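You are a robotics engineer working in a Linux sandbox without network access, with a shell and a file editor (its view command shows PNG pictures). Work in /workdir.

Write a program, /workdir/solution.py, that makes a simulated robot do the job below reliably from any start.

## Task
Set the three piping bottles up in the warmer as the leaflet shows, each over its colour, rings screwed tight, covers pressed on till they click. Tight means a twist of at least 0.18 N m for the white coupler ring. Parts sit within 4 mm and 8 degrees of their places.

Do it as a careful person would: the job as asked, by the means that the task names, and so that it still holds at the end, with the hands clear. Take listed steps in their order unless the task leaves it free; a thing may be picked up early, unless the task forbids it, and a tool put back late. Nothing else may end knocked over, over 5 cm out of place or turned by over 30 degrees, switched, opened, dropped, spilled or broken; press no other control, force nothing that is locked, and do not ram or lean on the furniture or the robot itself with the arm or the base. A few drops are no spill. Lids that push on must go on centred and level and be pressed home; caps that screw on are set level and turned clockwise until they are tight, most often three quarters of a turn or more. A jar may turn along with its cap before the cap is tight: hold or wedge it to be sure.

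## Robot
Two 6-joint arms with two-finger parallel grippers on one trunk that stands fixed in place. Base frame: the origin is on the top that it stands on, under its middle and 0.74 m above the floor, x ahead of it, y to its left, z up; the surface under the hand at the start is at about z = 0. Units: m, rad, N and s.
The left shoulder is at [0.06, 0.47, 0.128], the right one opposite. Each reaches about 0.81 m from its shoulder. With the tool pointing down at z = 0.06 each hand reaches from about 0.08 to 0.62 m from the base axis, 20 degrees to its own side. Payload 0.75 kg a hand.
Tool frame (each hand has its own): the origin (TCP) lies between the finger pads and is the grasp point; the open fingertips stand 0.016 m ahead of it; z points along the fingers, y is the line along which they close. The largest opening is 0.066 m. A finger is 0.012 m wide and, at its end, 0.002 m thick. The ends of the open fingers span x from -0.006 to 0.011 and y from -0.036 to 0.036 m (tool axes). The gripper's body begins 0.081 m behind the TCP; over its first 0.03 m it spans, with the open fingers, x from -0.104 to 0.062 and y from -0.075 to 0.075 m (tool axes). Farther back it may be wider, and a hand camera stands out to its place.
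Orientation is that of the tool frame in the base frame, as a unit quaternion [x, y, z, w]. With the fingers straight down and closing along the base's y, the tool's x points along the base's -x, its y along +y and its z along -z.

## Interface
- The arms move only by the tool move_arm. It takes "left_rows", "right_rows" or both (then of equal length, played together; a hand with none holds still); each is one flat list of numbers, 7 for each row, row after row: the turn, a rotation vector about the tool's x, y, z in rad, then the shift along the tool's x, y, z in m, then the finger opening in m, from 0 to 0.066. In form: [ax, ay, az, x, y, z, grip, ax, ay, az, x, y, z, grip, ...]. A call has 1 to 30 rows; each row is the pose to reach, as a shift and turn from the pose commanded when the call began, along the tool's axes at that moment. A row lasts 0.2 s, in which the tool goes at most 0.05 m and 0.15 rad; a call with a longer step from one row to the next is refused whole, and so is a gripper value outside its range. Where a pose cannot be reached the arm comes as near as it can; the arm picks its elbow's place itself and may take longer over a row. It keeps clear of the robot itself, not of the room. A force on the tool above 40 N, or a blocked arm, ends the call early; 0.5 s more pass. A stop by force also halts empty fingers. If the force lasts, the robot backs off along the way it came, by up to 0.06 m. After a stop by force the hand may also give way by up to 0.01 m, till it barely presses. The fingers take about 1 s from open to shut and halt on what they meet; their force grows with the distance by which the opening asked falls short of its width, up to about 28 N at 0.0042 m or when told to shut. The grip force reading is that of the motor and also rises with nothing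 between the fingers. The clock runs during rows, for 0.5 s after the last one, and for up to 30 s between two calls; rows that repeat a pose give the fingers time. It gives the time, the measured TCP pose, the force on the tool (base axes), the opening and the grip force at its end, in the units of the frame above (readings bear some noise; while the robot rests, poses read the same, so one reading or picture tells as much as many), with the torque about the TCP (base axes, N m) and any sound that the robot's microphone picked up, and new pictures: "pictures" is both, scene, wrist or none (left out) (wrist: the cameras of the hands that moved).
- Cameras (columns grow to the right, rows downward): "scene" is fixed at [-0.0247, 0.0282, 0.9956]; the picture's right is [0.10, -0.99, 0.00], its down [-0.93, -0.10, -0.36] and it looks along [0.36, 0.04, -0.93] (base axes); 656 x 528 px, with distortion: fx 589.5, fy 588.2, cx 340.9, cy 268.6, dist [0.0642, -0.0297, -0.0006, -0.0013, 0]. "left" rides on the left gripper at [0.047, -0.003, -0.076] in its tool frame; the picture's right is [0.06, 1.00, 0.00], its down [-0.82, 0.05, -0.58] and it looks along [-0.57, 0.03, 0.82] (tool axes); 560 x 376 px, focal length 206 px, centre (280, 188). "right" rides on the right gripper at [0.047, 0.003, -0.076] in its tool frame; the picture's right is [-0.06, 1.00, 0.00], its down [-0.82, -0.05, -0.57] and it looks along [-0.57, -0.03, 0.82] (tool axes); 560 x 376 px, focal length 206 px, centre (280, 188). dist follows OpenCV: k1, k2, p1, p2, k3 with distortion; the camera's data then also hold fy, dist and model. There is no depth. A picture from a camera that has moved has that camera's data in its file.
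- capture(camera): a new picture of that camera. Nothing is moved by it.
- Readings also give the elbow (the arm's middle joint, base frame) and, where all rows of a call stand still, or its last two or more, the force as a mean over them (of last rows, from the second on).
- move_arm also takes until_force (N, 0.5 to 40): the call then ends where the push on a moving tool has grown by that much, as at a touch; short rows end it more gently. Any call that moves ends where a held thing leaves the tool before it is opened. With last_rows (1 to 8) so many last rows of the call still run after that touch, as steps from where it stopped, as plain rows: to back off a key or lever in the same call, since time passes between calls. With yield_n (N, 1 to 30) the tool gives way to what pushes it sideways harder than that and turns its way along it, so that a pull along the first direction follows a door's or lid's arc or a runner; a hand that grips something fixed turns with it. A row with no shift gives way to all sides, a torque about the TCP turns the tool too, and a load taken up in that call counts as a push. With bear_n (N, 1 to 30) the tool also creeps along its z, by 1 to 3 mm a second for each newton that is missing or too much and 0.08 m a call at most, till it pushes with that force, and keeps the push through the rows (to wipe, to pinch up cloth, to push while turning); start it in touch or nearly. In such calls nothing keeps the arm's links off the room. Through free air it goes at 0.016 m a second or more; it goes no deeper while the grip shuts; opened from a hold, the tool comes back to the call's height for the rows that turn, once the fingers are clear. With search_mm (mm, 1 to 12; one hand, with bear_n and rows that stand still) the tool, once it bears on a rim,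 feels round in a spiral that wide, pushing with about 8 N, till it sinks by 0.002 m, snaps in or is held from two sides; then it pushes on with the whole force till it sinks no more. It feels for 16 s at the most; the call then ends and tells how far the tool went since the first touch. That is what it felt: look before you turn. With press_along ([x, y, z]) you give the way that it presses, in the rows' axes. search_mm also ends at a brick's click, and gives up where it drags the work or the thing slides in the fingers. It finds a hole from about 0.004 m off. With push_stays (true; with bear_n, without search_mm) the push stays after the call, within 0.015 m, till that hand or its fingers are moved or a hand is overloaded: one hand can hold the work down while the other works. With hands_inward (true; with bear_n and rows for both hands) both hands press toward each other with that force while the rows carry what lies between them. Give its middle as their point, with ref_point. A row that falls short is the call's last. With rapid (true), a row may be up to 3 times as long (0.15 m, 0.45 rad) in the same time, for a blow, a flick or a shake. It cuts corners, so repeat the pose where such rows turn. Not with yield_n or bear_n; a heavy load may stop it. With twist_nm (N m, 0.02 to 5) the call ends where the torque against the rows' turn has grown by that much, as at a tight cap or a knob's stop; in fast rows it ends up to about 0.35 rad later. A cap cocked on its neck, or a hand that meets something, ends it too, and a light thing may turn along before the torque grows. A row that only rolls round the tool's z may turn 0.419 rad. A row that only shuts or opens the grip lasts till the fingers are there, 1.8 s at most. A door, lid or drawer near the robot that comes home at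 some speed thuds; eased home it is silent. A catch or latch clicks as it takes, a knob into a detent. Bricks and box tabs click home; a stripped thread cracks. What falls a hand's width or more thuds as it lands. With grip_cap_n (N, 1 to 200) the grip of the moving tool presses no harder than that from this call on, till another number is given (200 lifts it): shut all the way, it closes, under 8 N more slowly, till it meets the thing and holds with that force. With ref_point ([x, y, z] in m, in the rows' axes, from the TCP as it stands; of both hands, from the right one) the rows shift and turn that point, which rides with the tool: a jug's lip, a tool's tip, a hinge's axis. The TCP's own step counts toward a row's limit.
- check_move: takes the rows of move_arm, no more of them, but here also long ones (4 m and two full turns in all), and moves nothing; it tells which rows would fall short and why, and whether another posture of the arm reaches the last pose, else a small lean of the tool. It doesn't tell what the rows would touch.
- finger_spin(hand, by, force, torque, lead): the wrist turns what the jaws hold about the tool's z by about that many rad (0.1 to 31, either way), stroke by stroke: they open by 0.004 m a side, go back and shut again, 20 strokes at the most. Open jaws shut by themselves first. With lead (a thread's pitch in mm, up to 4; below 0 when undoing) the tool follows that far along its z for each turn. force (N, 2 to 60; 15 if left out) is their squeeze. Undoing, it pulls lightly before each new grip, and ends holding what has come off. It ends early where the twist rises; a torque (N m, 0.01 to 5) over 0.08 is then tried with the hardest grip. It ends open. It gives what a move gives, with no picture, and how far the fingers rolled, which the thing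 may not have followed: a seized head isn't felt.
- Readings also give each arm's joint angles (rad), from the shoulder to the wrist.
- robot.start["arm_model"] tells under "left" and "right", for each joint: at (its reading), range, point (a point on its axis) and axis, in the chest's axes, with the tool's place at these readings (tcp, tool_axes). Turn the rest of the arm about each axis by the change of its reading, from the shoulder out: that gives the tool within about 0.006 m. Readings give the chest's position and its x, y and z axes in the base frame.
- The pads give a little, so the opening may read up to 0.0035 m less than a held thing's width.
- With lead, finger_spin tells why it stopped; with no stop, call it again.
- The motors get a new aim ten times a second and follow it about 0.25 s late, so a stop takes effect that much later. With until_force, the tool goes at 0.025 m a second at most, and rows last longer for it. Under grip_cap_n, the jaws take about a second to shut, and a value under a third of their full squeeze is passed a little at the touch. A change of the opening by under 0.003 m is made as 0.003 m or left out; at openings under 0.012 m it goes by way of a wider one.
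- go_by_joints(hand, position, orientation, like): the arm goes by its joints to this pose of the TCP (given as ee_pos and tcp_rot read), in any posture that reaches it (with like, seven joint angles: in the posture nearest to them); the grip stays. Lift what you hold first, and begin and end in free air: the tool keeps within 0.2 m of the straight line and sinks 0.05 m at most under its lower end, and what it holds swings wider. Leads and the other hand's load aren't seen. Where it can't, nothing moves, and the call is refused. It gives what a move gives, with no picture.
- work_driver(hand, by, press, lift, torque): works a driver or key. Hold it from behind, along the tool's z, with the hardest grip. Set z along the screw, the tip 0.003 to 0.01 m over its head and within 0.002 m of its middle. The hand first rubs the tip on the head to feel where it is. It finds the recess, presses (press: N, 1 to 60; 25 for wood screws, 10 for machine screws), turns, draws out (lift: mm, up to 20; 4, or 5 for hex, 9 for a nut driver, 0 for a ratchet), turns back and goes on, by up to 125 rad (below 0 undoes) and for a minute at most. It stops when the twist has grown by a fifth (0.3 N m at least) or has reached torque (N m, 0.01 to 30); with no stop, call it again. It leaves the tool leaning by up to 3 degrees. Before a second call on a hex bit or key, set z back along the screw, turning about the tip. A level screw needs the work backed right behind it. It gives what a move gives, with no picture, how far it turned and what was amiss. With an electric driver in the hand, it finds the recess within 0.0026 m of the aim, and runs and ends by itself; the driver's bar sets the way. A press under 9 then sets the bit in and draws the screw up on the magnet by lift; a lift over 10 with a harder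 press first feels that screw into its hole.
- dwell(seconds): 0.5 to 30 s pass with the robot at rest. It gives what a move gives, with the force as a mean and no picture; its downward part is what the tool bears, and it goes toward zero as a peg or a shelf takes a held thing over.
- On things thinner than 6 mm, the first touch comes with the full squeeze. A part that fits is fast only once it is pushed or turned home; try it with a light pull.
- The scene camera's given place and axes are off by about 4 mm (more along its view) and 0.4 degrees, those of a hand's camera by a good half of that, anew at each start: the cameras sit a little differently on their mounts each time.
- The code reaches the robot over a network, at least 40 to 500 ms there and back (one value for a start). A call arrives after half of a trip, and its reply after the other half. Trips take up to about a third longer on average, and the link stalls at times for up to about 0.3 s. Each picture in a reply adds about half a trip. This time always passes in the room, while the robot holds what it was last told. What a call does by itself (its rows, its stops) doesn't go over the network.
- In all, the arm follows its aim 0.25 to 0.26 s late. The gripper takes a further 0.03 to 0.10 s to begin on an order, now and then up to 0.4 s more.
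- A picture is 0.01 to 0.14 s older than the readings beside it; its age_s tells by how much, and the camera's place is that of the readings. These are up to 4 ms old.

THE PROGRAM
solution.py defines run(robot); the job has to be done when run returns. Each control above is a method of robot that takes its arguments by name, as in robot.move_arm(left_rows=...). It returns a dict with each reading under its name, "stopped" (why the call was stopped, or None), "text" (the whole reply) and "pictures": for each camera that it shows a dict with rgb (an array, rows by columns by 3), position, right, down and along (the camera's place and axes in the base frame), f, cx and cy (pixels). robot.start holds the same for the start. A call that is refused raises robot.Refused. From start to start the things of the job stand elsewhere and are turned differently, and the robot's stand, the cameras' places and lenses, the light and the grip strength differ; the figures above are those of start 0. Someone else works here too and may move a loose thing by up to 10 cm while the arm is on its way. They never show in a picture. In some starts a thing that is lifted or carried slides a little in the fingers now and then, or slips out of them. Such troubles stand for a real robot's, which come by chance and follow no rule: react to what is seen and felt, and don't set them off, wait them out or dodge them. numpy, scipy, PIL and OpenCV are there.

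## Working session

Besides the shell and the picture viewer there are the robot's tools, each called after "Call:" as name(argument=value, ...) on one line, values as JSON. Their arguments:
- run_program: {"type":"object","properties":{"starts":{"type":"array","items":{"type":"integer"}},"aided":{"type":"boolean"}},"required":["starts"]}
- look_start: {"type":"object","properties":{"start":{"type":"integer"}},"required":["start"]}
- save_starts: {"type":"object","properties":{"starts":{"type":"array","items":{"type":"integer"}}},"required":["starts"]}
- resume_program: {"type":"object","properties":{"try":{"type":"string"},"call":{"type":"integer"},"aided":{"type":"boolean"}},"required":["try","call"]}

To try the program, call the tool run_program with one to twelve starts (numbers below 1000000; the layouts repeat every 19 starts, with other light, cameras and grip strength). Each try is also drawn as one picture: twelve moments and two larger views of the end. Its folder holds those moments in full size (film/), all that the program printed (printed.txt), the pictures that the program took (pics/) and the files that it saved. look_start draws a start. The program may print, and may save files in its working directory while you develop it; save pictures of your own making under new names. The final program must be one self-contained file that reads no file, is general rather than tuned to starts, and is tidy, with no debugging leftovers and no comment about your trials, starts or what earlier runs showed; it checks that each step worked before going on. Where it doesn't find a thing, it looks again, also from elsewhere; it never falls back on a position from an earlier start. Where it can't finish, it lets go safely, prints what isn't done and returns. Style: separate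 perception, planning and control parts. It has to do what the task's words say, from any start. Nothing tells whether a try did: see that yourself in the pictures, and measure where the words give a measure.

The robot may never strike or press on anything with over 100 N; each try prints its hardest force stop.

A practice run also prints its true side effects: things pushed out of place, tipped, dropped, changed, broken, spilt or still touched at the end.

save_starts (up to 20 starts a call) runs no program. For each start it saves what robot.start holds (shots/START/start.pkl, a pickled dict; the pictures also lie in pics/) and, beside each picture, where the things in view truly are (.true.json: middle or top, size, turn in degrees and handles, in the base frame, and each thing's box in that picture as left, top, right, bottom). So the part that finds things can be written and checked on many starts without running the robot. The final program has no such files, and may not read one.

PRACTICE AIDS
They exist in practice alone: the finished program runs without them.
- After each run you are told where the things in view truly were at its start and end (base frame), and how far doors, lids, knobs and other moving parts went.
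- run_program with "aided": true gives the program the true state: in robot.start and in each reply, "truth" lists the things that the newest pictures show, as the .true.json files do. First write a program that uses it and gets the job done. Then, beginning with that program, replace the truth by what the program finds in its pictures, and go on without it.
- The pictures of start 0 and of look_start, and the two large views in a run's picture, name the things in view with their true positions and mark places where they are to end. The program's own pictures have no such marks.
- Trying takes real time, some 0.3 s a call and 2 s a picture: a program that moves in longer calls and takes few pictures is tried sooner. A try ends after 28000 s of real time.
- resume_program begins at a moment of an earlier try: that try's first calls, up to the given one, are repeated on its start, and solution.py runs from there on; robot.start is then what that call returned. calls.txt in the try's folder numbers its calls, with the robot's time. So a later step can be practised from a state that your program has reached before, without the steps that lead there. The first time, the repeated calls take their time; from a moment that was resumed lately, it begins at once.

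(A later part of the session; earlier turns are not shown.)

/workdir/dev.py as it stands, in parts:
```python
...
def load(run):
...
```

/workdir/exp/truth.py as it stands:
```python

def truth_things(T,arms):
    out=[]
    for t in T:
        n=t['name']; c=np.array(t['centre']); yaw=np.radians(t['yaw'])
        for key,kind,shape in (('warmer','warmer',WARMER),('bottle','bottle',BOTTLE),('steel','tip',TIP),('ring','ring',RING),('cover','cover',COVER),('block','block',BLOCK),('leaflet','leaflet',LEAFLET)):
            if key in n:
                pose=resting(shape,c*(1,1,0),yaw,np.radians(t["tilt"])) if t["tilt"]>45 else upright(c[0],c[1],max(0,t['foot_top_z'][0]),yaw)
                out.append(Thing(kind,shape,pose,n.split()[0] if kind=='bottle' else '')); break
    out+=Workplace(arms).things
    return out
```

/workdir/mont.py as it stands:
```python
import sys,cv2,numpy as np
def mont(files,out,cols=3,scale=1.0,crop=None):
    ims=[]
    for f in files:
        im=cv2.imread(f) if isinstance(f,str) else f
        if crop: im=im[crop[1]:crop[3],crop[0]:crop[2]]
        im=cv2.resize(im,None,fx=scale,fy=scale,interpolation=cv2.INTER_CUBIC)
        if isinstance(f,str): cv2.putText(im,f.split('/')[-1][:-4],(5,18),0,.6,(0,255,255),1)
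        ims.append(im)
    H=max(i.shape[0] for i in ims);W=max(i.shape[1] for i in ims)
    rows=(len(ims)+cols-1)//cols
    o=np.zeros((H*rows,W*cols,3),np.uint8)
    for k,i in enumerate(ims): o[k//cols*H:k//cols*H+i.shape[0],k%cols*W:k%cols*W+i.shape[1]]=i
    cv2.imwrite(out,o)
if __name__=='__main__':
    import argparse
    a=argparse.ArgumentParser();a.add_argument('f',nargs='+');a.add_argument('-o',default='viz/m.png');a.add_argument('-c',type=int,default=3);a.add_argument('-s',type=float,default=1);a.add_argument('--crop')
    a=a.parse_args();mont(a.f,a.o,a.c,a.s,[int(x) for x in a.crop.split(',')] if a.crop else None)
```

```bash
cd /workdir && cat src/80_skills.py; cat exp/dev0.py exp/fumble.py exp/trouble.py
```

```text
# ----------------------------------------------------------------------------
# Control: taking, setting down, screwing and pressing
# ----------------------------------------------------------------------------
# The heights over its seat at which a part is lined up while it is clear, those by which it then
# goes in, and how far over one of these it may seem to stop without having met a rim.
APPROACHES = {"bottle": ((0.047, 0.038), (0.024, -0.0015), 0.005),
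              "tip": ((0.032, 0.019, 0.011), (-0.0015,), 0.003),
              "ring": ((0.045, 0.024, 0.013), (-0.0015,), 0.0035),
              "cover": ((0.036, 0.026), (0.011, -0.002), 0.0055)}
TIGHT_TWIST, SCREW_GRIP, PRESS_LIMIT, TOUCH = 0.32, 22, 32.0, 16.0


def settled(kind, pose, about):
    """A pose turned about a point into the nearest way to rest; on its side, with its y level."""
    axis = pose.R[:, 2]
    if plumb(pose):
        return pose.turned(rotation_vector(turn_between(axis, Z * np.sign(axis[2]))), about)
    tilt = min(np.radians(RESTS[kind]), key=lambda tilt: abs(np.cos(tilt) - axis[2]) + (np.sin(tilt) < 0.5))
    axis = unit(axis * (1, 1, 0)) * np.sin(tilt) + Z * np.cos(tilt)
    across = unit(np.cross(Z, axis)) * np.sign(np.cross(Z, axis) @ pose.R[:, 1] or 1)
    return pose.turned(rotation_vector(np.c_[np.cross(across, axis), across, axis] @ pose.R.T), about)


def nearest_spin(kind, goal, pose):
    """Among the poses that a part's symmetry makes alike to `goal`, the one nearest to `pose`."""
    if kind == "bottle" or not plumb(goal):
        return min(spun(kind, goal), key=lambda option: option.gap_to(pose)[1])
    return Pose(turn_between(pose.R[:, 2], goal.R[:, 2]) @ pose.R, goal.p)


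class Skills:
    """What the hands can do, each step guided and checked by their cameras."""

    def __init__(self, robot):
        self.robot = robot
        self.calibration = Calibration(robot.start)
        self.arms = self.calibration.arms
        self.hands = {side: Hand(robot, side, self.calibration) for side in SIDES}
        self.workplace = Workplace(self.arms)

    def drive(self, hand, q, look=None):
        load = hand.hold(hand.part.shape.hull) if hand.part else None
        gap = hand.gap if hand.part else max(hand.gap, hand.opening)
        route = plan_route(hand.arm, hand.q, q, gap, self.workplace.without(hand.part), load)
        if route is None:
            raise Setback(f"the {hand.side} arm has no free way")
        hand.travel(route, pace=0.8 if hand.part else 1.0, look=look)

    def park(self, hand):
        if np.abs(hand.q - parked(hand.arm)).max() > 0.1:
            self.drive(hand, parked(hand.arm))

    def go(self, hand, q, look=None):
        """Brings a hand to a posture, with the other arm out of its way."""
        self.park(next(other for other in self.hands.values() if other is not hand))
        self.drive(hand, q, look)

    def scene_picture(self, reply=None):
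        reply = reply or self.robot.capture(camera="scene")
        trace_scene(reply)  #dev
        return self.calibration.place(Picture(reply["pictures"]["scene"]))

    def approach(self, hand, q, busy=None):
        """Goes to a posture over some work, and takes note of what was moved meanwhile."""
        self.go(hand, q, look="both")
        scene = self.scene_picture(hand.reply)
        if self.workplace.warmer_has_left(scene):
            raise Displaced("the warmer has left its place")
        self.workplace.watch([scene, hand.picture()], busy)

    def take_bearings(self, hand, slot, radius=0.004, unsure=None):
        """Corrects the hand's pose, and the place of a stack, by what the hand's camera shows."""
        stack = self.workplace.stacks[slot]
        focus = stack[0].pose(Z * BOTTLE.height) if stack else self.workplace.seat("bottle", slot)(Z * 0.03)
        change = (self.workplace.bearings(hand.picture(), focus, radius, hand.load, unsure)
                  or self.workplace.bearings(hand.picture(), focus, 0.025, hand.load, unsure))
        if change is None or length((change @ hand.bias)(focus) - focus) > 0.018:
            raise Displaced("the warmer is not to be seen where it was")
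        hand.bias = change @ hand.bias
        if stack and not unsure:
            self.workplace.centre_stack(hand.picture(), slot, hand.load)

    def recognise(self, hand, part):
        """Finds a part again from over it; which way round a cover lies is settled here."""
        picture, others = hand.picture(), self.workplace.without(part)
        if part.usual:
            thing, score = examine(picture, part.kind, part.colour, part.base, part.pose.yaw, others)
        else:
            fit = measure(picture, part, others, 0.015)
            thing, score = Thing(part.kind, part.shape, fit.pose, part.colour), fit.score + 0.1
        if score < (0.5 if likeness(picture, thing) > 0.4 else 0.7):
            trace("   searching; score was", round(score, 2))  #dev
            found = search([picture], part.kind, others, 2, part.colour) if part.usual else []
            thing = min(found, key=lambda thing: length(thing.centre - part.centre), default=None)
        if thing is None or length(thing.centre - part.centre) > 0.13:
            self.workplace.things.remove(part)
            raise Setback(f"the {part.name} is no longer where it was")
        trace_fit("recognised " + part.name, Fit(thing.pose, score, 0), part.pose, part.centre)  #dev
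        part.pose = thing.pose
        if part.kind == "cover" and part.usual:
            twins = [thing.pose, thing.pose.turned(thing.pose.R[:, 0] * np.pi, thing.centre)]
            fits = [register(picture, COVER, pose, thing.centre, 0.001, (0.001, 0.001, 0.001, 0.01, 0.01, 0.1))
                    for pose in twins]
            trace("   ends", [round(f.score, 2) for f in fits])  #dev
            part.pose = max(fits, key=lambda fit: fit.score).pose

    def close_in(self, hand, part, grasp):
        """Brings the open fingers around a part, measuring its place on the way."""
        track = Track(part.centre)
        spin = 0.001 if part.kind != "bottle" and plumb(part.pose) else 0.08
        for attempt, height in enumerate((0.024, 0.0, 0.0, 0.0, 0.0, 0.0)):
            picture = hand.picture()
            fit = register(picture, part.contour, part.pose, part.centre, 0.003, [0.003] * 3 + [0.008, 0.008, spin],
                           occluders(picture, part, self.workplace.things))
            trace_fit(part.name, fit, part.pose, part.centre)  #dev
            seen = Thing(part.kind, part.shape, fit.pose, part.colour)
            if fit.score < (0.3 if likeness(picture, seen) > 0.25 else 0.6):
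                raise Setback(f"the {part.name} was lost from sight")
            track.add(picture.pose.p, seen.centre)
            part.pose = settled(part.kind, fit.pose, seen.centre).shifted(track.middle - seen.centre)
            miss = hand.pose.inverse((part.pose @ grasp).p)
            trace("   miss", miss * 1e3)  #dev
            if (np.abs(miss) < np.array([0.0008, 0.0015, 0.0008]) + 0.0005 * attempt).all():
                return
            hand.descend((part.pose @ grasp).shifted(Z * height), step=0.012, look="wrist")
        raise Setback(f"the fingers did not get around the {part.name}")

    def take(self, plan):
        """Takes a part and lifts it; False if it lies otherwise than the plan took it to."""
        hand, part = self.hands[plan.side], plan.part
        grip = GRIPS[part.kind]  #dev
        hand.opening = plan.take.gap
        self.approach(hand, plan.take.above, part)
        self.recognise(hand, part)
        part.pose = nearest_spin(part.kind, settled(part.kind, part.pose, part.centre), plan.take.tool @ plan.hold)
        tool = part.pose @ plan.hold.inverse
        (shift, turn), q = plan.take.tool.gap_to(tool), hand.arm.solve(tool)
        if shift > 0.02 or turn > 0.25 or q is None:
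            return False
        if room(hand.arm, q, hand.opening, self.workplace.without(part)) < TIGHT - 0.004:
            return False
        self.close_in(hand, part, plan.hold.inverse)
        self.pick_up(hand, part)
        trace("   hold vs plan", (hand.hold(Z * grip.height) - grip.pad) * 1e3, np.degrees(rotation_vector(hand.hold.R @ plan.hold.R.T)))  #dev
        return True

    def pick_up(self, hand, part):
        """Shuts the fingers on a part, which squares it between them, and lifts it."""
        grip, hold = GRIPS[part.kind], hand.pose.inverse @ part.pose
        hand.grip(0.0)
        if abs(hand.gap - grip.width) > 0.007:
            self.workplace.things.remove(part)
            raise Setback(f"the fingers did not take the {part.name}")
        axis, waist = unit(hold.R[:, 2] * (1, 0, 1)), hold(Z * grip.height) * (1, 0, 1)
        hand.part, hand.hold = part, Pose(np.c_[np.cross(Y, axis), Y, axis], waist - axis * grip.height)
        hand.rise(STAND_OFF, look="wrist")
        self.check_hold(hand, fresh=True)

    def drag(self, part, side, stance, shift):
        """Pinches a part lightly and draws it along the table."""
        hand, was = self.hands[side], part.centre
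        hand.opening = stance.gap
        self.approach(hand, stance.above, part)
        self.recognise(hand, part)
        if length(part.centre - was) < 0.01:
            self.close_in(hand, part, part.pose.inverse @ stance.tool.shifted(part.centre - was))
            hand.grip(0.0, 8)
            hand.glide(hand.pose.shifted(shift + Z * 0.002), step=0.008)
            part.pose = part.pose.shifted(shift)
            hand.grip(stance.gap)
            hand.rise(STAND_OFF)

    def check_hold(self, hand, fresh=False):
        """Measures how the part sits between the fingers; that it has swung is believed on clear evidence only."""
        part, grip = hand.part, GRIPS[hand.part.kind]
        if hand.gap < grip.width - 0.007:
            raise Setback(f"the {part.name} has slipped out")
        picture = hand.picture()
        shape, slide = (part.contour, 0.002) if fresh else (plain(part.shape), 0.0006)
        near = measure_held(picture, shape, hand.pose, hand.hold, grip.pad, slide)
        shifted = measure_held(picture, shape, hand.pose, hand.hold, grip.pad, 0.003)
        swung = measure_held(picture, shape, hand.pose, hand.hold, grip.pad, 0.003, 0.2, (-0.2, 0.0, 0.2))
        fit = near
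        for other in (shifted, swung):
            if other.score > fit.score + 0.08 and other.score * other.count > 1.08 * fit.score * fit.count:
                fit = other
        trace_fit("held near", near, hand.pose @ hand.hold, hand.pose(grip.pad))  #dev
        if swung.score > near.score + 0.04: trace_fit("held far" + " TAKEN" * (fit is swung), swung, hand.pose @ hand.hold, hand.pose(grip.pad))  #dev
        if fit is shifted: trace_fit("held shifted TAKEN", shifted, hand.pose @ hand.hold, hand.pose(grip.pad))  #dev
        if fit.score > 0.35:
            hand.hold = hand.pose.inverse @ fit.pose

    def carry(self, hand, goal, beneath=()):
        """Brings the held part over a goal."""
        part, things = hand.part, self.workplace.without(hand.part, *beneath)
        stance = stance_for(hand.arm, part.kind, goal, hand.hold, GRIPS[part.kind].opening, things)
        if stance is None:
            raise Setback(f"the {part.name} cannot be set down as it is held")
        self.approach(hand, stance.above, part)

    def lower(self, hand, slot, height, **options):
        """Brings the held part to a height over its seat; tells how far it is from there, and how turned."""
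        def goal():
            seat = self.workplace.seat(hand.part.kind, slot)
            return nearest_spin(hand.part.kind, seat, hand.pose @ hand.hold).shifted(Z * height)

        hand.descend(goal() @ hand.hold.inverse, look="wrist", **options)
        self.take_bearings(hand, slot)
        self.check_hold(hand)
        held = hand.pose @ hand.hold
        trace("   at", height, (held.p - goal().p) * 1e3, np.degrees(rotation_vector(held.R @ goal().R.T)))  #dev
        return held.p - goal().p, held.gap_to(goal())[1]

    def insert(self, hand, slot):
        """Lowers the held part onto its seat; where it meets a rim it is lifted and lined up anew."""
        clear, inside, leeway = APPROACHES[hand.part.kind]
        self.take_bearings(hand, slot, 0.012)
        self.check_hold(hand)
        for height in clear[:-2]:
            self.lower(hand, slot, height)
        for lenience in (0.0, 0.0, 0.002, 0.004, 0.004):
            self.lower(hand, slot, clear[-2])
            for _ in range(3):
                miss, turn = self.lower(hand, slot, clear[-1])
                if length(miss[:2]) < 0.002 and turn < 0.025:
                    break
            for height in inside:
                miss, turn = self.lower(hand, slot, height, step=0.004, touching=True)
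                if miss[2] + min(height, 0) > leeway + lenience or turn > 0.11:
                    break
            else:
                return
            trace("   MET A RIM")  #dev
            hand.rise(0.012)
        raise Setback(f"the {hand.part.name} does not go into its place")

    def release(self, hand):
        opening, hand.part = GRIPS[hand.part.kind].opening - 0.004, None
        hand.grip(opening)

    def withdraw(self, hand, slot):
        """Lifts the empty hand off a stack; tells whether its uppermost part sits as it should."""
        part = self.workplace.stacks[slot][-1]
        hand.rise(0.03, look="wrist")
        self.take_bearings(hand, slot, unsure=part)
        good = self.workplace.in_place(hand.picture(), part)
        if not good: trace("   NOT IN PLACE")  #dev
        hand.rise(STAND_OFF - 0.03)
        return good

    def put_in(self, hand, slot):
        """Sets the held part in its place; one that slips out right over it may have fallen into it.

        A ring catches the thread as soon as it is set; screwing tells whether it sits well.
        """
        part, stack = hand.part, self.workplace.stacks[slot]
        seat = self.workplace.seat(part.kind, slot)
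        hand.sounds.clear()
        try:
            self.carry(hand, seat, stack)
            self.insert(hand, slot)
        except Setback:
            miss = (hand.pose @ hand.hold).p - seat.p
            if length(miss[:2]) > 0.025 or (length(miss) > 0.005 and self.still_holds(hand)):
                raise
        part.pose = nearest_spin(part.kind, self.workplace.seat(part.kind, slot), hand.pose @ hand.hold)
        part.state = SET if part.kind == "ring" else DOUBTFUL
        stack.append(part)
        if hand.part is None:
            raise Setback(f"the {part.name} has slipped out over its place")
        self.release(hand)
        if part.kind == "cover" and hand.clicked:
            part.state = FAST
        if (self.withdraw(hand, slot) or part.doubts > 1) and part.state == DOUBTFUL:
            part.state = SET if part.kind == "cover" else FAST

    def still_holds(self, hand):
        hand.grip(0.0)
        if hand.gap < GRIPS[hand.part.kind].width - 0.007:
            hand.part = None
        return hand.part is not None

    def set_again(self, slot):
        """Takes a part that is in doubt off its stack, if it is there, and sets it anew."""
        stack = self.workplace.stacks[slot]
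        part = stack[-1]
        options = stances(self.arms, part.kind, part.pose, self.workplace.without(*stack))
        if not options:
            raise Setback(f"no hand can reach the {part.name}")
        (side, _), stance = min(options.items(), key=lambda option: option[1].cost)
        hand = self.hands[side]
        hand.opening = GRIPS[part.kind].opening
        self.approach(hand, stance.above)
        for height, radius in ((0.03, 0.012), (0.0, 0.004), (0.0, 0.004)):
            self.take_bearings(hand, slot, radius, unsure=part)
            hand.descend(stance.tool.shifted(Z * height), look="wrist")
        stack.pop().state = LOOSE
        part.doubts += 1
        self.pick_up(hand, part)
        self.put_in(hand, slot)

    def put_on_table(self, hand, goal):
        part = hand.part
        self.carry(hand, goal)
        self.check_hold(hand)
        goal = nearest_spin(part.kind, goal, hand.pose @ hand.hold)
        with contextlib.suppress(Stopped):
            hand.glide((goal @ hand.hold.inverse).shifted(Z * 0.01), until_force=TOUCH)
            hand.glide((goal @ hand.hold.inverse).shifted(-Z * 0.002), step=0.003, touching=True, until_force=TOUCH)
        part.pose = goal
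        self.release(hand)
        hand.rise(STAND_OFF)

    def turn_about(self, hand, start, axis, angles, lead=True, **options):
        """Takes the hand from a pose clockwise about an upright axis, sinking with the thread."""
        poses = [start.turned(-Z * angle, axis).shifted(-Z * THREAD_PITCH * lead * angle / (2 * np.pi))
                 for angle in angles]
        hand.follow(hand.through(poses), **options)

    def holds_tight(self, hand, ring):
        """Turns on in small steps and tells whether the twist builds up."""
        start = hand.pose
        for angle in np.arange(0.04, 0.4, 0.04):
            self.turn_about(hand, start, ring.pose.p, [angle, angle], touching=True)
            hand.check()
            if hand.torque[2] > TIGHT_TWIST:
                return True
        return False

    def screw(self, slot):
        """Turns a ring, stroke by stroke, till it is tight."""
        ring = self.workplace.stacks[slot][-1]
        stroke = plan_stroke(self.arms, ring, self.workplace.without(*self.workplace.stacks[slot]))
        if stroke is None:
            raise Setback("no hand can turn the ring")
        hand, opening = self.hands[stroke.side], GRIPS["ring"].opening
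        hand.opening = opening
        above = next(q for q in (hand.arm.solve((ring.pose @ stroke.grasp).shifted(Z * height))
                                 for height in (STAND_OFF, 0.04)) if q is not None)
        self.approach(hand, above)
        self.take_bearings(hand, slot, 0.012)
        hand.glide((ring.pose @ stroke.grasp).shifted(Z * 0.02), look="wrist")
        for _ in range(int(20 / stroke.span) + 2):
            for _ in range(3):
                self.take_bearings(hand, slot)
                miss = (ring.pose @ stroke.grasp).p - hand.pose.p
                trace("   miss", miss * 1e3)  #dev
                if length(miss) < 0.0025:
                    break
                hand.glide(ring.pose @ stroke.grasp, look="wrist")
            hand.grip(0.0, SCREW_GRIP)
            if abs(hand.gap - GRIPS["ring"].width) > 0.004:
                hand.grip(opening)
                break
            start = hand.pose
            self.turn_about(hand, start.shifted(-Z * 0.001), ring.pose.p,
                            np.linspace(0, stroke.span, int(stroke.span / 0.1) + 1)[1:], touching=True, twist_nm=0.25)
            resisted = hand.reply["stopped"] or hand.torque[2] > 0.25
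            tight = bool(resisted) and self.holds_tight(hand, ring)
            turned = -rotation_vector(hand.pose.R @ start.R.T)[2] % (2 * np.pi)
            turned = turned if turned < 4 else 0.0
            height = RING_HOME if tight else max(RING_HOME, ring.pose.p[2] - THREAD_PITCH * turned / (2 * np.pi))
            ring.pose = ring.pose.shifted(Z * (height - ring.pose.p[2]))
            hand.grip(opening)
            if tight:
                ring.state = FAST
                break
            self.turn_about(hand, ring.pose @ stroke.grasp, ring.pose.p,
                            [*np.linspace(turned, 0, int(turned / 0.2) + 2)[1:], 0], lead=False, look="wrist", rapid=True)
            hand.check()
        if not self.withdraw(hand, slot) and ring.state != FAST:
            ring.state = DOUBTFUL

    def press(self, slot):
        """Presses a cover with the shut fingertips till it clicks."""
        cover = self.workplace.stacks[slot][-1]
        plan = plan_press(self.arms, cover, self.workplace.without(*self.workplace.stacks[slot]))
        if plan is None:
            raise Setback("no hand can press the cover")
        hand, stance = self.hands[plan[0]], plan[1]
        offset = stance.tool.p - cover.pose.p
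        hand.opening = 0.0
        self.approach(hand, stance.above)
        for height, radius in ((0.02, 0.012), (0.006, 0.004), (0.006, 0.004)):
            self.take_bearings(hand, slot, radius)
            hand.glide(Pose(stance.tool.R, cover.pose.p + offset + Z * height), look="wrist")
        hand.sounds.clear()
        idle = hand.force[2]
        for depth in np.arange(0.002, 0.03, 0.002):
            hand.follow(hand.through([Pose(stance.tool.R, cover.pose.p + offset - Z * depth)] * 2), touching=True)
            if hand.sounds or hand.reply["stopped"] or hand.force[2] - idle > PRESS_LIMIT:
                break
        if hand.clicked:
            cover.state = FAST
        if not self.withdraw(hand, slot) and cover.state != FAST:
            cover.state = DOUBTFUL


import pickle, time, os, sys
np.set_printoptions(precision=1,suppress=True,linewidth=220)
LIMIT=[1500]
OUT=open('log.txt','w'); PK=open('log.pkl','wb'); COUNT=[0]; TRUTH={}; JOB=[]
def trace(*a): print(*a,file=OUT,flush=True)
def pack(pics): return {k:{**v,'rgb':cv2.imencode('.png',np.asarray(v['rgb']),[16,1])[1]} for k,v in pics.items()}
def record(**e): pickle.dump(e,PK); PK.flush()
def begin(job): JOB.append(job); record(start={**job.robot.start,'pictures':pack(job.robot.start['pictures'])})
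def state():
    W=JOB[0].workplace
    return dict(things=[(t.kind,t.colour,t.pose.R,t.pose.p,t.state) for t in W.things],stacks=[[W.things.index(p) for p in s] for s in W.stacks],colours=W.colours,
        hands={s:(h.command,h.opening,h.part and h.part in W.things and W.things.index(h.part),h.hold and (h.hold.R,h.hold.p),(h.bias.R,h.bias.p)) for s,h in JOB[0].hands.items()},scene=JOB[0].calibration.scene.p)
def trace_call(h,options):
    r=h.reply; s=h.side; c=h.calibration
    f=sys._getframe(1); names=[]
    while f and f.f_code.co_name!='run': names.append(f.f_code.co_name); f=f.f_back
    tag='<'.join([n for n in names if n not in('send','follow','travel','drive')][:3])
    record(n=COUNT[0],side=s,tag=tag,rep={**r,'pictures':pack({k:v for k,v in r['pictures'].items() if k==s})},q=h.q,command=h.command.copy(),raw=h.reading,state=c.state.copy(),mount=(c.mount(s).R,c.mount(s).p),options=dict(options),previous=getattr(h,'previous',None),job=state())
    extra={k:v for k,v in r.items() if not k.startswith(('left','right','chest')) and k not in('stopped','text','clock','pictures','truth')}
    tr=''
    if r.get('truth') and r['pictures']:
        t=min(r['truth'],key=lambda t:length(np.array(t['centre'])-h.pose.p))
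        if length(np.array(t['centre'])-h.pose.p)<.09: tr='| %s %s y%s t%s'%(t['name'].split()[-1],(np.array(t['centre'])*1e3).round().astype(int),t['yaw'],t['tilt'])
    trace(COUNT[0],tag,s[0],'t=%.0f'%r['clock'],h.pose.p*1e3,'F',r[s+'_contact_force'],'Tz',r[s+'_ft_torque'][2],'gap',h.gap,(r['stopped'] or '')[:130],extra or '',tr); COUNT[0]+=1
def trace_scene(r): record(scene=pack({'scene':r['pictures']['scene']}),truth=r.get('truth'))
def trace_found(kind,found,missing):
    if missing: trace('   found',kind,'%d/%d'%(len(found),missing),*[(t.colour,(t.centre*1e3).round().astype(int).tolist(),round(float(t.debug[0]),1)) for t in found])
def trace_fit(what,fit,expected,point):
    record(fit=(what,fit.pose.R,fit.pose.p,fit.score,expected.R,expected.p))
    trace('   fit',what,'%.2f n=%d'%(fit.score,fit.count),((fit.pose@expected.inverse)(point)-point)*1e3,np.degrees(rotation_vector(fit.pose.R@expected.R.T)))

class Fumbler:
    """Practice only: opens the fingers part way through a chosen move."""
    def __init__(self, robot):
        self.robot, self.share, self.Refused, self.start = robot, None, robot.Refused, robot.start
    def capture(self, **k): return self.robot.capture(**k)
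    def move_arm(self, **k):
        key = 'left_rows' if 'left_rows' in k else 'right_rows'
        rows = np.array(k[key]).reshape(-1, 7)
        if self.share is None or rows[0, 6] > 0: return self.robot.move_arm(**k)
        rows = rows[:max(2, int(len(rows) * self.share))]; rows[-2:, 6] = 0.066; self.share = None
        k[key] = [float(v) for v in rows.ravel()]; k.pop('pictures', None)
        self.robot.move_arm(**k)
        r = self.robot.move_arm(**{key: [0.] * 7})
        return {**r, 'stopped': 'FUMBLED: the held thing left the tool'}

class Rehearsal(Job):
    """Practice only: lets one part of each kind fall, and once misremembers the warmer."""
    def __init__(self, robot):
        super().__init__(robot)
        self.rng = np.random.default_rng(int(abs(robot.start['left_ee_pos'][0]) * 1e4) + int(abs(robot.start['right_ee_pos'][1]) * 1e4))
        self.drops = {k: (int(self.rng.integers(3)), self.rng.random() < .2) for k in STEPS}
        self.n = 0; self.shift_at = int(self.rng.integers(2, 24)); trace('REHEARSAL', self.drops, self.shift_at)
    def due(self, hand, over):
        kind = hand.part.kind
        if kind in self.drops and self.drops[kind] == (sum(p.kind == kind for p in self.workplace.seated), over):
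            del self.drops[kind]; return True
    def carry(self, hand, goal, beneath=()):
        if self.due(hand, False):
            self.park(next(o for o in self.hands.values() if o is not hand)); self.robot.share = self.rng.uniform(.1, .6); trace('DROP', hand.part.name)
        super().carry(hand, goal, beneath)
    def lower(self, hand, slot, height, **o):
        if height == APPROACHES[hand.part.kind][0][-1] and self.due(hand, True): self.robot.share = .9; trace('DROP OVER SEAT', hand.part.name)
        return super().lower(hand, slot, height, **o)
    def advance(self):
        self.n += 1
        if self.n == self.shift_at:
            W = self.workplace; was = W.warmer.pose; now = was.turned(Z * self.rng.uniform(-.2, .2)).shifted(heading(self.rng.uniform(0, 7)) * self.rng.uniform(.015, .06))
            trace('MISREMEMBER', (now.p - was.p) * 1e3, now.yaw - was.yaw)
            for t in [W.warmer, *W.seated]: t.pose = now @ was.inverse @ t.pose
        return super().advance()

def run(robot):
    LIMIT[0] = 2300
    job = Rehearsal(Fumbler(robot)); begin(job); job.work(); job.finish()
    trace("END", len(job.workplace.undone()), "cpu", time.process_time())
```

```bash
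cd /workdir && cat dev.py seg.sh ev.sh && grep -n -E "SETBACK|identified|PLAN|DROP" runs/025_start136/log.txt | cut -c1-170 | head -24; echo; grep -n -E "SETBACK|identified|PLAN|DROP" runs/025_start134/log.txt | cut -c1-170 | head -24
```

```text
import glob,pickle,json,sys,time
for f in sorted(glob.glob('/workdir/src/*.py')): exec(compile(open(f).read(),f,'exec'))
np.set_printoptions(precision=2,suppress=True,linewidth=160)
from mont import mont
def draw(pic,items,scale=2,gamma=.7,crop=None):
    im=(255*(pic.rgb/255)**gamma).astype(np.uint8)[...,::-1].copy()
    im[pic.hidden>0]=im[pic.hidden>0]*.6+[60,0,0]
    im=cv2.resize(im,None,fx=scale,fy=scale,interpolation=cv2.INTER_CUBIC)
    for k,it in enumerate(items):
        o=visible_outline(pic,it[0],it[1],it[2] if len(it)>2 else ())
        for u in o.pixels: cv2.circle(im,tuple((((u+.5)*scale-.5)*16).round().astype(int).tolist()),10 if scale<4 else 16,[(0,255,0),(0,0,255),(255,255,0),(255,0,255)][k%4],-1,cv2.LINE_AA,4)
    if crop is not None:
        c,r=crop; x,y=int(c[0]*scale),int(c[1]*scale); r=int(r*scale); im=np.pad(im,((r,r),(r,r),(0,0))); x=min(max(x,0),im.shape[1]-2*r);y=min(max(y,0),im.shape[0]-2*r); im=im[y:y+2*r,x:x+2*r].copy()
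    return im
def tcp(rep,s): return Pose(Rotation.from_quat(rep[s+'_tcp_rot']).as_matrix(),np.array(rep[s+'_ee_pos']))
def truthpose(t): return upright(t['centre'][0],t['centre'][1],0,np.radians(t['yaw']))
def unpack(p): return {k:{**v,'rgb':cv2.imdecode(v['rgb'],1)} for k,v in p.items()}
def records(run):
    f=open(f'runs/{run}/log.pkl','rb'); out=[]
    while True:
        try: out.append(pickle.load(f))
        except EOFError: return out
def load(run):
    S=int(run.split('start')[-1]); st=pickle.load(open(f'shots/{S%19}/start.pkl','rb')); L={}; e=None
    for r in records(run):
        if 'n' in r: e=L[r['n']]=r
        elif 'fit' in r and e is not None: e.setdefault('fits',[]).append(r['fit'])
        elif 'start' in r: st={**r['start'],'pictures':unpack(r['start']['pictures'])}; L['start']=st
        elif 'scene' in r: L.setdefault('scenes',[]).append(r)
        elif 'shot' in r and e is not None: e['rep']['pictures']=r['shot']
    return L,{s:Arm(st,s) for s in SIDES}
def pic_of(e,A,mask=True):
    s=e['side']; T=A[s].pose(e['q']); P=Picture(unpack(e['rep']['pictures'])[s],s,e['raw'],e['rep'][s+'_finger_gap']); P.pose=T@Pose(*e['mount'])
    if mask:
        for h in Fingers(P.gap).hulls(): P.hidden|=P.silhouette(T(h),3)
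    return P,T
RUNS=[f'016_start{S}' for S in (19,20,21,22,25,27,28,30,31,32,35,37)]
def survey(run,final=True):
    L,A=load(run); cal=Calibration(L['start']); E=[e for k,e in L.items() if isinstance(k,int)]
    cal.state=(E[-1] if final else E[3])['state'].copy(); pics=[pic_of(e,A)[0] for e in E[2:] if e['rep']['pictures']]
    for P in pics: cal.place(P)
    T={}
    for tr in [L['start']['truth'],L['scenes'][0]['truth']]+[e['rep'].get('truth',[]) for e in E]:
        for t in tr: T[t['name'],round(t['centre'][0]*20+.013),round(t['centre'][1]*20+.013)]=t
    U=[]
    for t in T.values():
        if not any(u['name']==t['name'] and length(np.subtract(u['centre'],t['centre']))<.01 for u in U): U.append(t)
    return cal,Picture(unpack(L['scenes'][0]['scene'])['scene']),pics,truth_things(U,A)
exec(open('/workdir/exp/truth.py').read())
def world(S):
    st=pickle.load(open(f'shots/{S}/start.pkl','rb')); A={s:Arm(st,s) for s in SIDES}
    return st,A,truth_things(json.load(open(f'shots/{S}/pics/000_scene.true.json'))['things'],A)
LOUD=[0]
def trace(*a):
    if LOUD[0]: print(*a)
def trace_found(*a): pass
def trace_fit(what,fit,expected,point):
    if LOUD[0]: print('   fit',what,'%.2f n=%d'%(fit.score,fit.count),((fit.pose@expected.inverse)(point)-point)*1e3,np.degrees(rotation_vector(fit.pose.R@expected.R.T)))
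SH=dict(warmer=WARMER,bottle=BOTTLE,tip=TIP,ring=RING,cover=COVER,block=BLOCK,leaflet=LEAFLET,post=CAMERA_POST,foot=ARM_FOOT)
def place_of(e,A):
    W=Workplace(A); j=e['job']; FX=W.things; W.things=[Thing(k,SH[k] if k!='fixture' else min(FX,key=lambda t:length(t.pose.p-p)).shape,Pose(R,p),c,f) for k,c,R,p,f in j['things']]; W.stacks=[[W.things[i] for i in s] for s in j['stacks']]; W.colours=j['colours']; return W
def show(run,calls,cols=3,scale=1.2,fits=True,out='viz/m.png'):
    L,A=load(run); ims=[]
    for n in calls:
        e=L[n]; P,T=pic_of(e,A); P.pose=Pose(*e['job']['hands'][e['side']][4])@P.pose
        im=draw(P,[],scale=scale); cv2.putText(im,str(n)+' '+e['tag'],(5,18),0,.6,(0,255,255),1); ims.append(im)
    mont(ims,out,cols)
def falls(pattern='022*',kinds=STEPS):
    for f in sorted(glob.glob(f'runs/{pattern}/log.pkl')):
        run=f.split('/')[1]; R=records(run); L,A=load(run); scene=None; first=None
        for i,r in enumerate(R):
            if 'scene' in r and 'n' not in r:
                scene=r; first=first or r
            if 'dropped' in r:
                kind,colour,t,n0=r['dropped']; n1=next((x['dropped_end'] for x in R[i:] if 'dropped_end' in x),n0)
                if kind not in kinds or n1<=n0: continue
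                pics=[pic_of(L[n],A)[0] for n in range(n0,n1) if L[n]['rep']['pictures']]
                S,O=[Picture(unpack(s['scene'])['scene']) for s in (scene,first)]
                for P in (S,O): P.pose=Pose(P.pose.R,L[n0]['job']['scene'])
                W=place_of(L[n0],A); W.overview=O
                yield dict(run=run,n=n0,kind=kind,colour=colour,t=t,c=np.array(t['centre']),pics=pics,scene=S,W=W,A=A)
#!/bin/bash
sed -n "$2,$3p" runs/$1/log.txt | grep -v "fit assembly\|fit stack\|grip<still" | sed 's/  */ /g; s/<advance//; s/descend<lower<//' | cut -c1-${4:-150}
#!/bin/bash
grep -n "DROP\|MISREM\|SETBACK\|suspects\|identified\|warmer off\|PLAN\|NOT IN\|GONE\|searching" runs/$1/log.txt | sed 's/array//g; s/np.float64//g; s/  */ /g; s/\([0-9]\.[0-9][0-9]\)[0-9]*/\1/g' | cut -c1-${2:-150} | awk '{k=$0; sub(/^[0-9]*:/,"",k); if(k!=p) print; p=k}'
43:PLAN orange bottle [352.2 262.7  45.4] left slot 0 cost 0.1 lean -0
59:DROP orange bottle
61:SETBACK the left arm was stopped: FUMBLED: the held thing left the tool
77:   identified ('orange bottle', array([322. , 336.4,  20.6]), np.float64(89.9549188280416)) 0.48
79:PLAN purple bottle [480.   90.5  46.3] left slot 2 cost 0.3 lean 12
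81:SETBACK the warmer has left its place
92:PLAN green bottle [337.6 -39.4  44.9] left slot 1 cost 0.3 lean 12
143:PLAN purple bottle [480.   90.5  46.3] left slot 2 cost 0.3 lean 12
189:PLAN orange bottle [322.  336.4  20.6] left slot None cost 2.5 lean -35
192:SETBACK the orange bottle is no longer where it was
204:   identified ('orange bottle', array([325.6, 329.1,  20. ]), np.float64(89.56274099480012)) 0.49
205:PLAN orange bottle [325.6 329.1  20. ] left slot None cost 2.5 lean 35
208:SETBACK the orange bottle is no longer where it was
222:   identified ('orange bottle', array([325.3, 329.1,  20.1]), np.float64(89.68788014703287)) 0.53
223:PLAN orange bottle [325.3 329.1  20.1] left slot None cost 3.2 lean -35
226:SETBACK the orange bottle is no longer where it was
238:   identified ('orange bottle', array([324.7, 330.1,  20.3]), np.float64(89.77909170809923)) 0.51
239:PLAN orange bottle [324.7 330.1  20.3] left slot None cost 3.1 lean 55
246:SETBACK the orange bottle was lost from sight
248:PLAN orange bottle [327.5 329.8  20.6] left slot None cost 3.3 lean 35
251:SETBACK the orange bottle is no longer where it was
265:   identified ('orange bottle', array([325.6, 330.1,  20.9]), np.float64(89.66508110826561)) 0.56
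266:PLAN orange bottle [325.6 330.1  20.9] left slot None cost 3.8 lean -0
269:SETBACK the orange bottle is no longer where it was

43:PLAN purple bottle [139.3 164.4  46.5] left slot 2 cost 0.1 lean 0
60:DROP purple bottle
62:SETBACK the left arm was stopped: FUMBLED: the held thing left the tool
78:   identified None 0.48
79:SETBACK a bottle was not found
93:   identified None 0.48
97:   identified None 0.48
98:SETBACK a bottle was not found
110:   identified None 0.48
111:SETBACK a bottle was not found
125:   identified None 0.48
126:SETBACK a bottle was not found
138:   identified None 0.48
139:SETBACK a bottle was not found
153:   identified ('purple bottle', array([144.1, 102.6,  20.2]), np.float64(89.82759556686814)) 0.48
154:PLAN orange bottle [289.3 369.9  45.1] left slot 0 cost 0.1 lean 1
196:PLAN green bottle [529.9 322.2  44.7] left slot 1 cost 0.3 lean -0
240:PLAN purple bottle [144.1 102.6  20.2] left slot None cost 2.7 lean 12
243:SETBACK the purple bottle is no longer where it was
255:   identified None 0.48
256:SETBACK a bottle was not found
270:   identified None 0.48
271:SETBACK a bottle was not found
283:   identified None 0.48
```

```bash
cd /workdir && cat t_i.py t_sc.py t_b2.py; cat exp/body.py
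```

```text
from dev import *
rng=np.random.default_rng(int(sys.argv[1]))
for i,F in enumerate(falls()):
    if i%2!=int(sys.argv[1]): continue
    W=F['W']; t0=time.time(); out=[]
    def tr(kind,colour,place):
        part=Thing(kind,SH[kind],resting_poses(kind,place)[0],colour)
        th,s=identify(F['pics'],part,W.things); return th,s,np.mean([likeness(P,th) for P in F['pics']])
    th,s,l=tr(F['kind'],F['colour'],F['c']*(1,1,0)+np.r_[rng.normal(size=2)*.006,0])
    line='%s %d %s t%d | %.2f l%.2f t%.0f d%.0f |'%(F['run'][9:],F['n'],F['kind'],F['t']['tilt'],s,l,np.degrees(np.arccos(th.pose.R[2,2])),length(th.centre-F['c'])*1e3)
    k=rng.choice([k for k in STEPS[1:] if k!=F['kind']]); th2,s,l=tr(k,'',F['c']*(1,1,0)); line+=' as %s %.2f l%.2f |'%(k,s,l)
    W.things.append(th)
    k=rng.choice(STEPS[1:]); th,s,l=tr(k,'',F['c']*(1,1,0)+heading(rng.uniform(0,7))*.04); line+=' beside %s %.2f l%.2f'%(k,s,l)
    print(line,flush=True)
from dev import *
import re,collections

for f in sorted(glob.glob('runs/02*/log.pkl')):
    run=f.split('/')[1]; A=None; out=[]
    for e in records(run):
        if 'start' in e: A={s:Arm(e['start'],s) for s in SIDES}; FX=Workplace(A).things
        if 'n' in e:
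            t=e['rep']['text']; head=' '.join(l for l in t.split(chr(10)) if 'out of reach' in l)
            if re.search('short|near|itself|own',head):
                a=A[e['side']]; el,w,T=a.links(e['q']); foot=[Thing('f',ARM_FOOT,upright(*a.shoulder[:2]))]
                out.append('%d %s %s room %.0f post %.0f span %.0f q %s | %s'%(e['n'],e['tag'][:18],(T.p*1e3).round(),room(a,e['q'],.04,foot)*1e3,room(a,e['q'],.04,FX[:1])*1e3,length(w-a.shoulder)*1e3,e['q'],head[head.find('(row'):][:110].replace('\n',' ')))
    if out: print(run,len(out)); print('   '+'\n   '.join(out[::max(1,len(out)//3)][:4]))
from dev import *
import re,collections
D=pickle.load(open('runs/026_start138/body.pkl','rb')); L,A=load('026_start138'); FX=Workplace(A).things
c=collections.Counter(re.sub(r'[-\d.]+','#',t)[:200] for _,_,t in D)
for k,v in c.most_common(8): print(v,k.replace('\n',' / '))
print([t for _,_,t in D if 'body' in t][0])
rows=[]
for s,q,t in D:
    a=A[s]; el,w,T=a.links(q); foot=[Thing('f',ARM_FOOT,upright(*a.shoulder[:2]))]
    if 'at its end' in t and 'body' not in t: 
        rows.append((2,room(a,q,.05,foot),room(a,q,.05,FX[:1]),length(w-a.shoulder),q,T.p,t)); continue
    rows.append((int('body' in t),room(a,q,.05,foot),room(a,q,.05,FX[:1]),length(w-a.shoulder),q,T.p,t))
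for r in sorted([r for r in rows if r[0]==1],key=lambda r:-min(r[1],r[2]))[:40]: print('foot %.0f post %.0f span %.0f'%(r[1]*1e3,r[2]*1e3,r[3]*1e3),r[4],(r[5]*1e3).round(),re.search(r'short by [\d.]+',r[6]).group())
for r in [r for r in rows if r[0]==2][:6]: print(r[4],r[6][:110])
sp=np.array([r[3] for r in rows]); bad=np.array([r[0]==1 for r in rows])
for lo in np.arange(.17,.36,.01): m=(sp>lo)&(sp<lo+.01); print('%.2f %d/%d'%(lo,bad[m].sum(),m.sum()),end='  ')

def run(robot):
    job = Job(robot); begin(job); rng = np.random.default_rng(int(abs(robot.start['left_ee_pos'][0]) * 1e4)); out = []
    for hand in job.hands.values(): job.park(hand)
    for hand in job.hands.values():
        arm = hand.arm; s = np.sign(arm.shoulder[1])
        job.go(hand, arm.solve(Pose(tool_axes(-.6 * s), np.array([.3, .25 * s, .25]))))
        for _ in range(450):
            while True:
                c = arm.shoulder * (1, 1, 0) if rng.random() < .7 else np.zeros(3)
                a = rng.uniform(-1.7, 1.0) * s if c.any() else rng.uniform(-1.0, 1.6) * s
                T = Pose(tool_axes(rng.uniform(-3.2, 3.2), rng.uniform(-.9, .9)), c + heading(a) * rng.uniform(.08, .26) + Z * rng.choice([.02, .02, .07, .12]))
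                q = arm.solve(T)
                if q is not None and q[4] > .4 and abs(q[5]) < 2.6 and abs(q[3]) < 1.6 and room(arm, q, .05, job.workplace.things) > 0: break
            o = arm.pose(hand.command).inverse; rows = []
            up = raised(arm, q, .25)
            for c in [*np.linspace(hand.command, up, 8)[1:], *np.linspace(up, q, 4)[1:]]:
                r = o @ arm.pose(c); rows += [float(v) for v in (*rotation_vector(r.R), *r.p, .05)]
            try: t = robot.check_move(**{hand.side + '_rows': rows})['text']
            except robot.Refused as e: t = 'REFUSED ' + str(e)
            out.append((hand.side, q, t))
    pickle.dump(out, open('body.pkl', 'wb'))
```

```bash
cd /workdir && cat > t_e.py <<'EOF'
from dev import *
# close views of the two on-edge bottles
for run in ('025_start136','025_start134'):
    L,A=load(run); E=[e for k,e in L.items() if isinstance(k,int)]
    groups=[]; 
    for e in E:
        if e['tag'].startswith('go<look_from<inspect') and e['rep']['pictures']:
            if groups and e['n']-groups[-1][-1]['n']<=1: groups[-1].append(e)
            else: groups.append([e])
    print(run,[[e['n'] for e in g] for g in groups][:6])
    t=[t for e in groups[0] for t in e['rep'].get('truth',[]) if 'bottle' in t['name'] and t['tilt']>45][0]; print(t)
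EOF
python3 t_e.py
```

```text
025_start136 [[45, 46, 47], [98, 99, 100], [111, 112, 113], [122, 123, 124], [138, 139, 140], [149, 150, 151]]
{'name': 'orange piping bottle', 'centre': [0.332, 0.333, 0.026], 'size': [0.04, 0.04, 0.092], 'yaw': -162.0, 'tilt': 90, 'foot_top_z': [-0.002, 0.054]}
025_start134 [[45, 46, 47], [57, 58, 59, 60, 61, 62], [70, 71, 72], [82, 83, 84], [92, 93, 94], [104, 105, 106]]
{'name': 'purple piping bottle', 'centre': [0.137, 0.102, 0.026], 'size': [0.04, 0.04, 0.092], 'yaw': 171.0, 'tilt': 90, 'foot_top_z': [-0.002, 0.054]}
```

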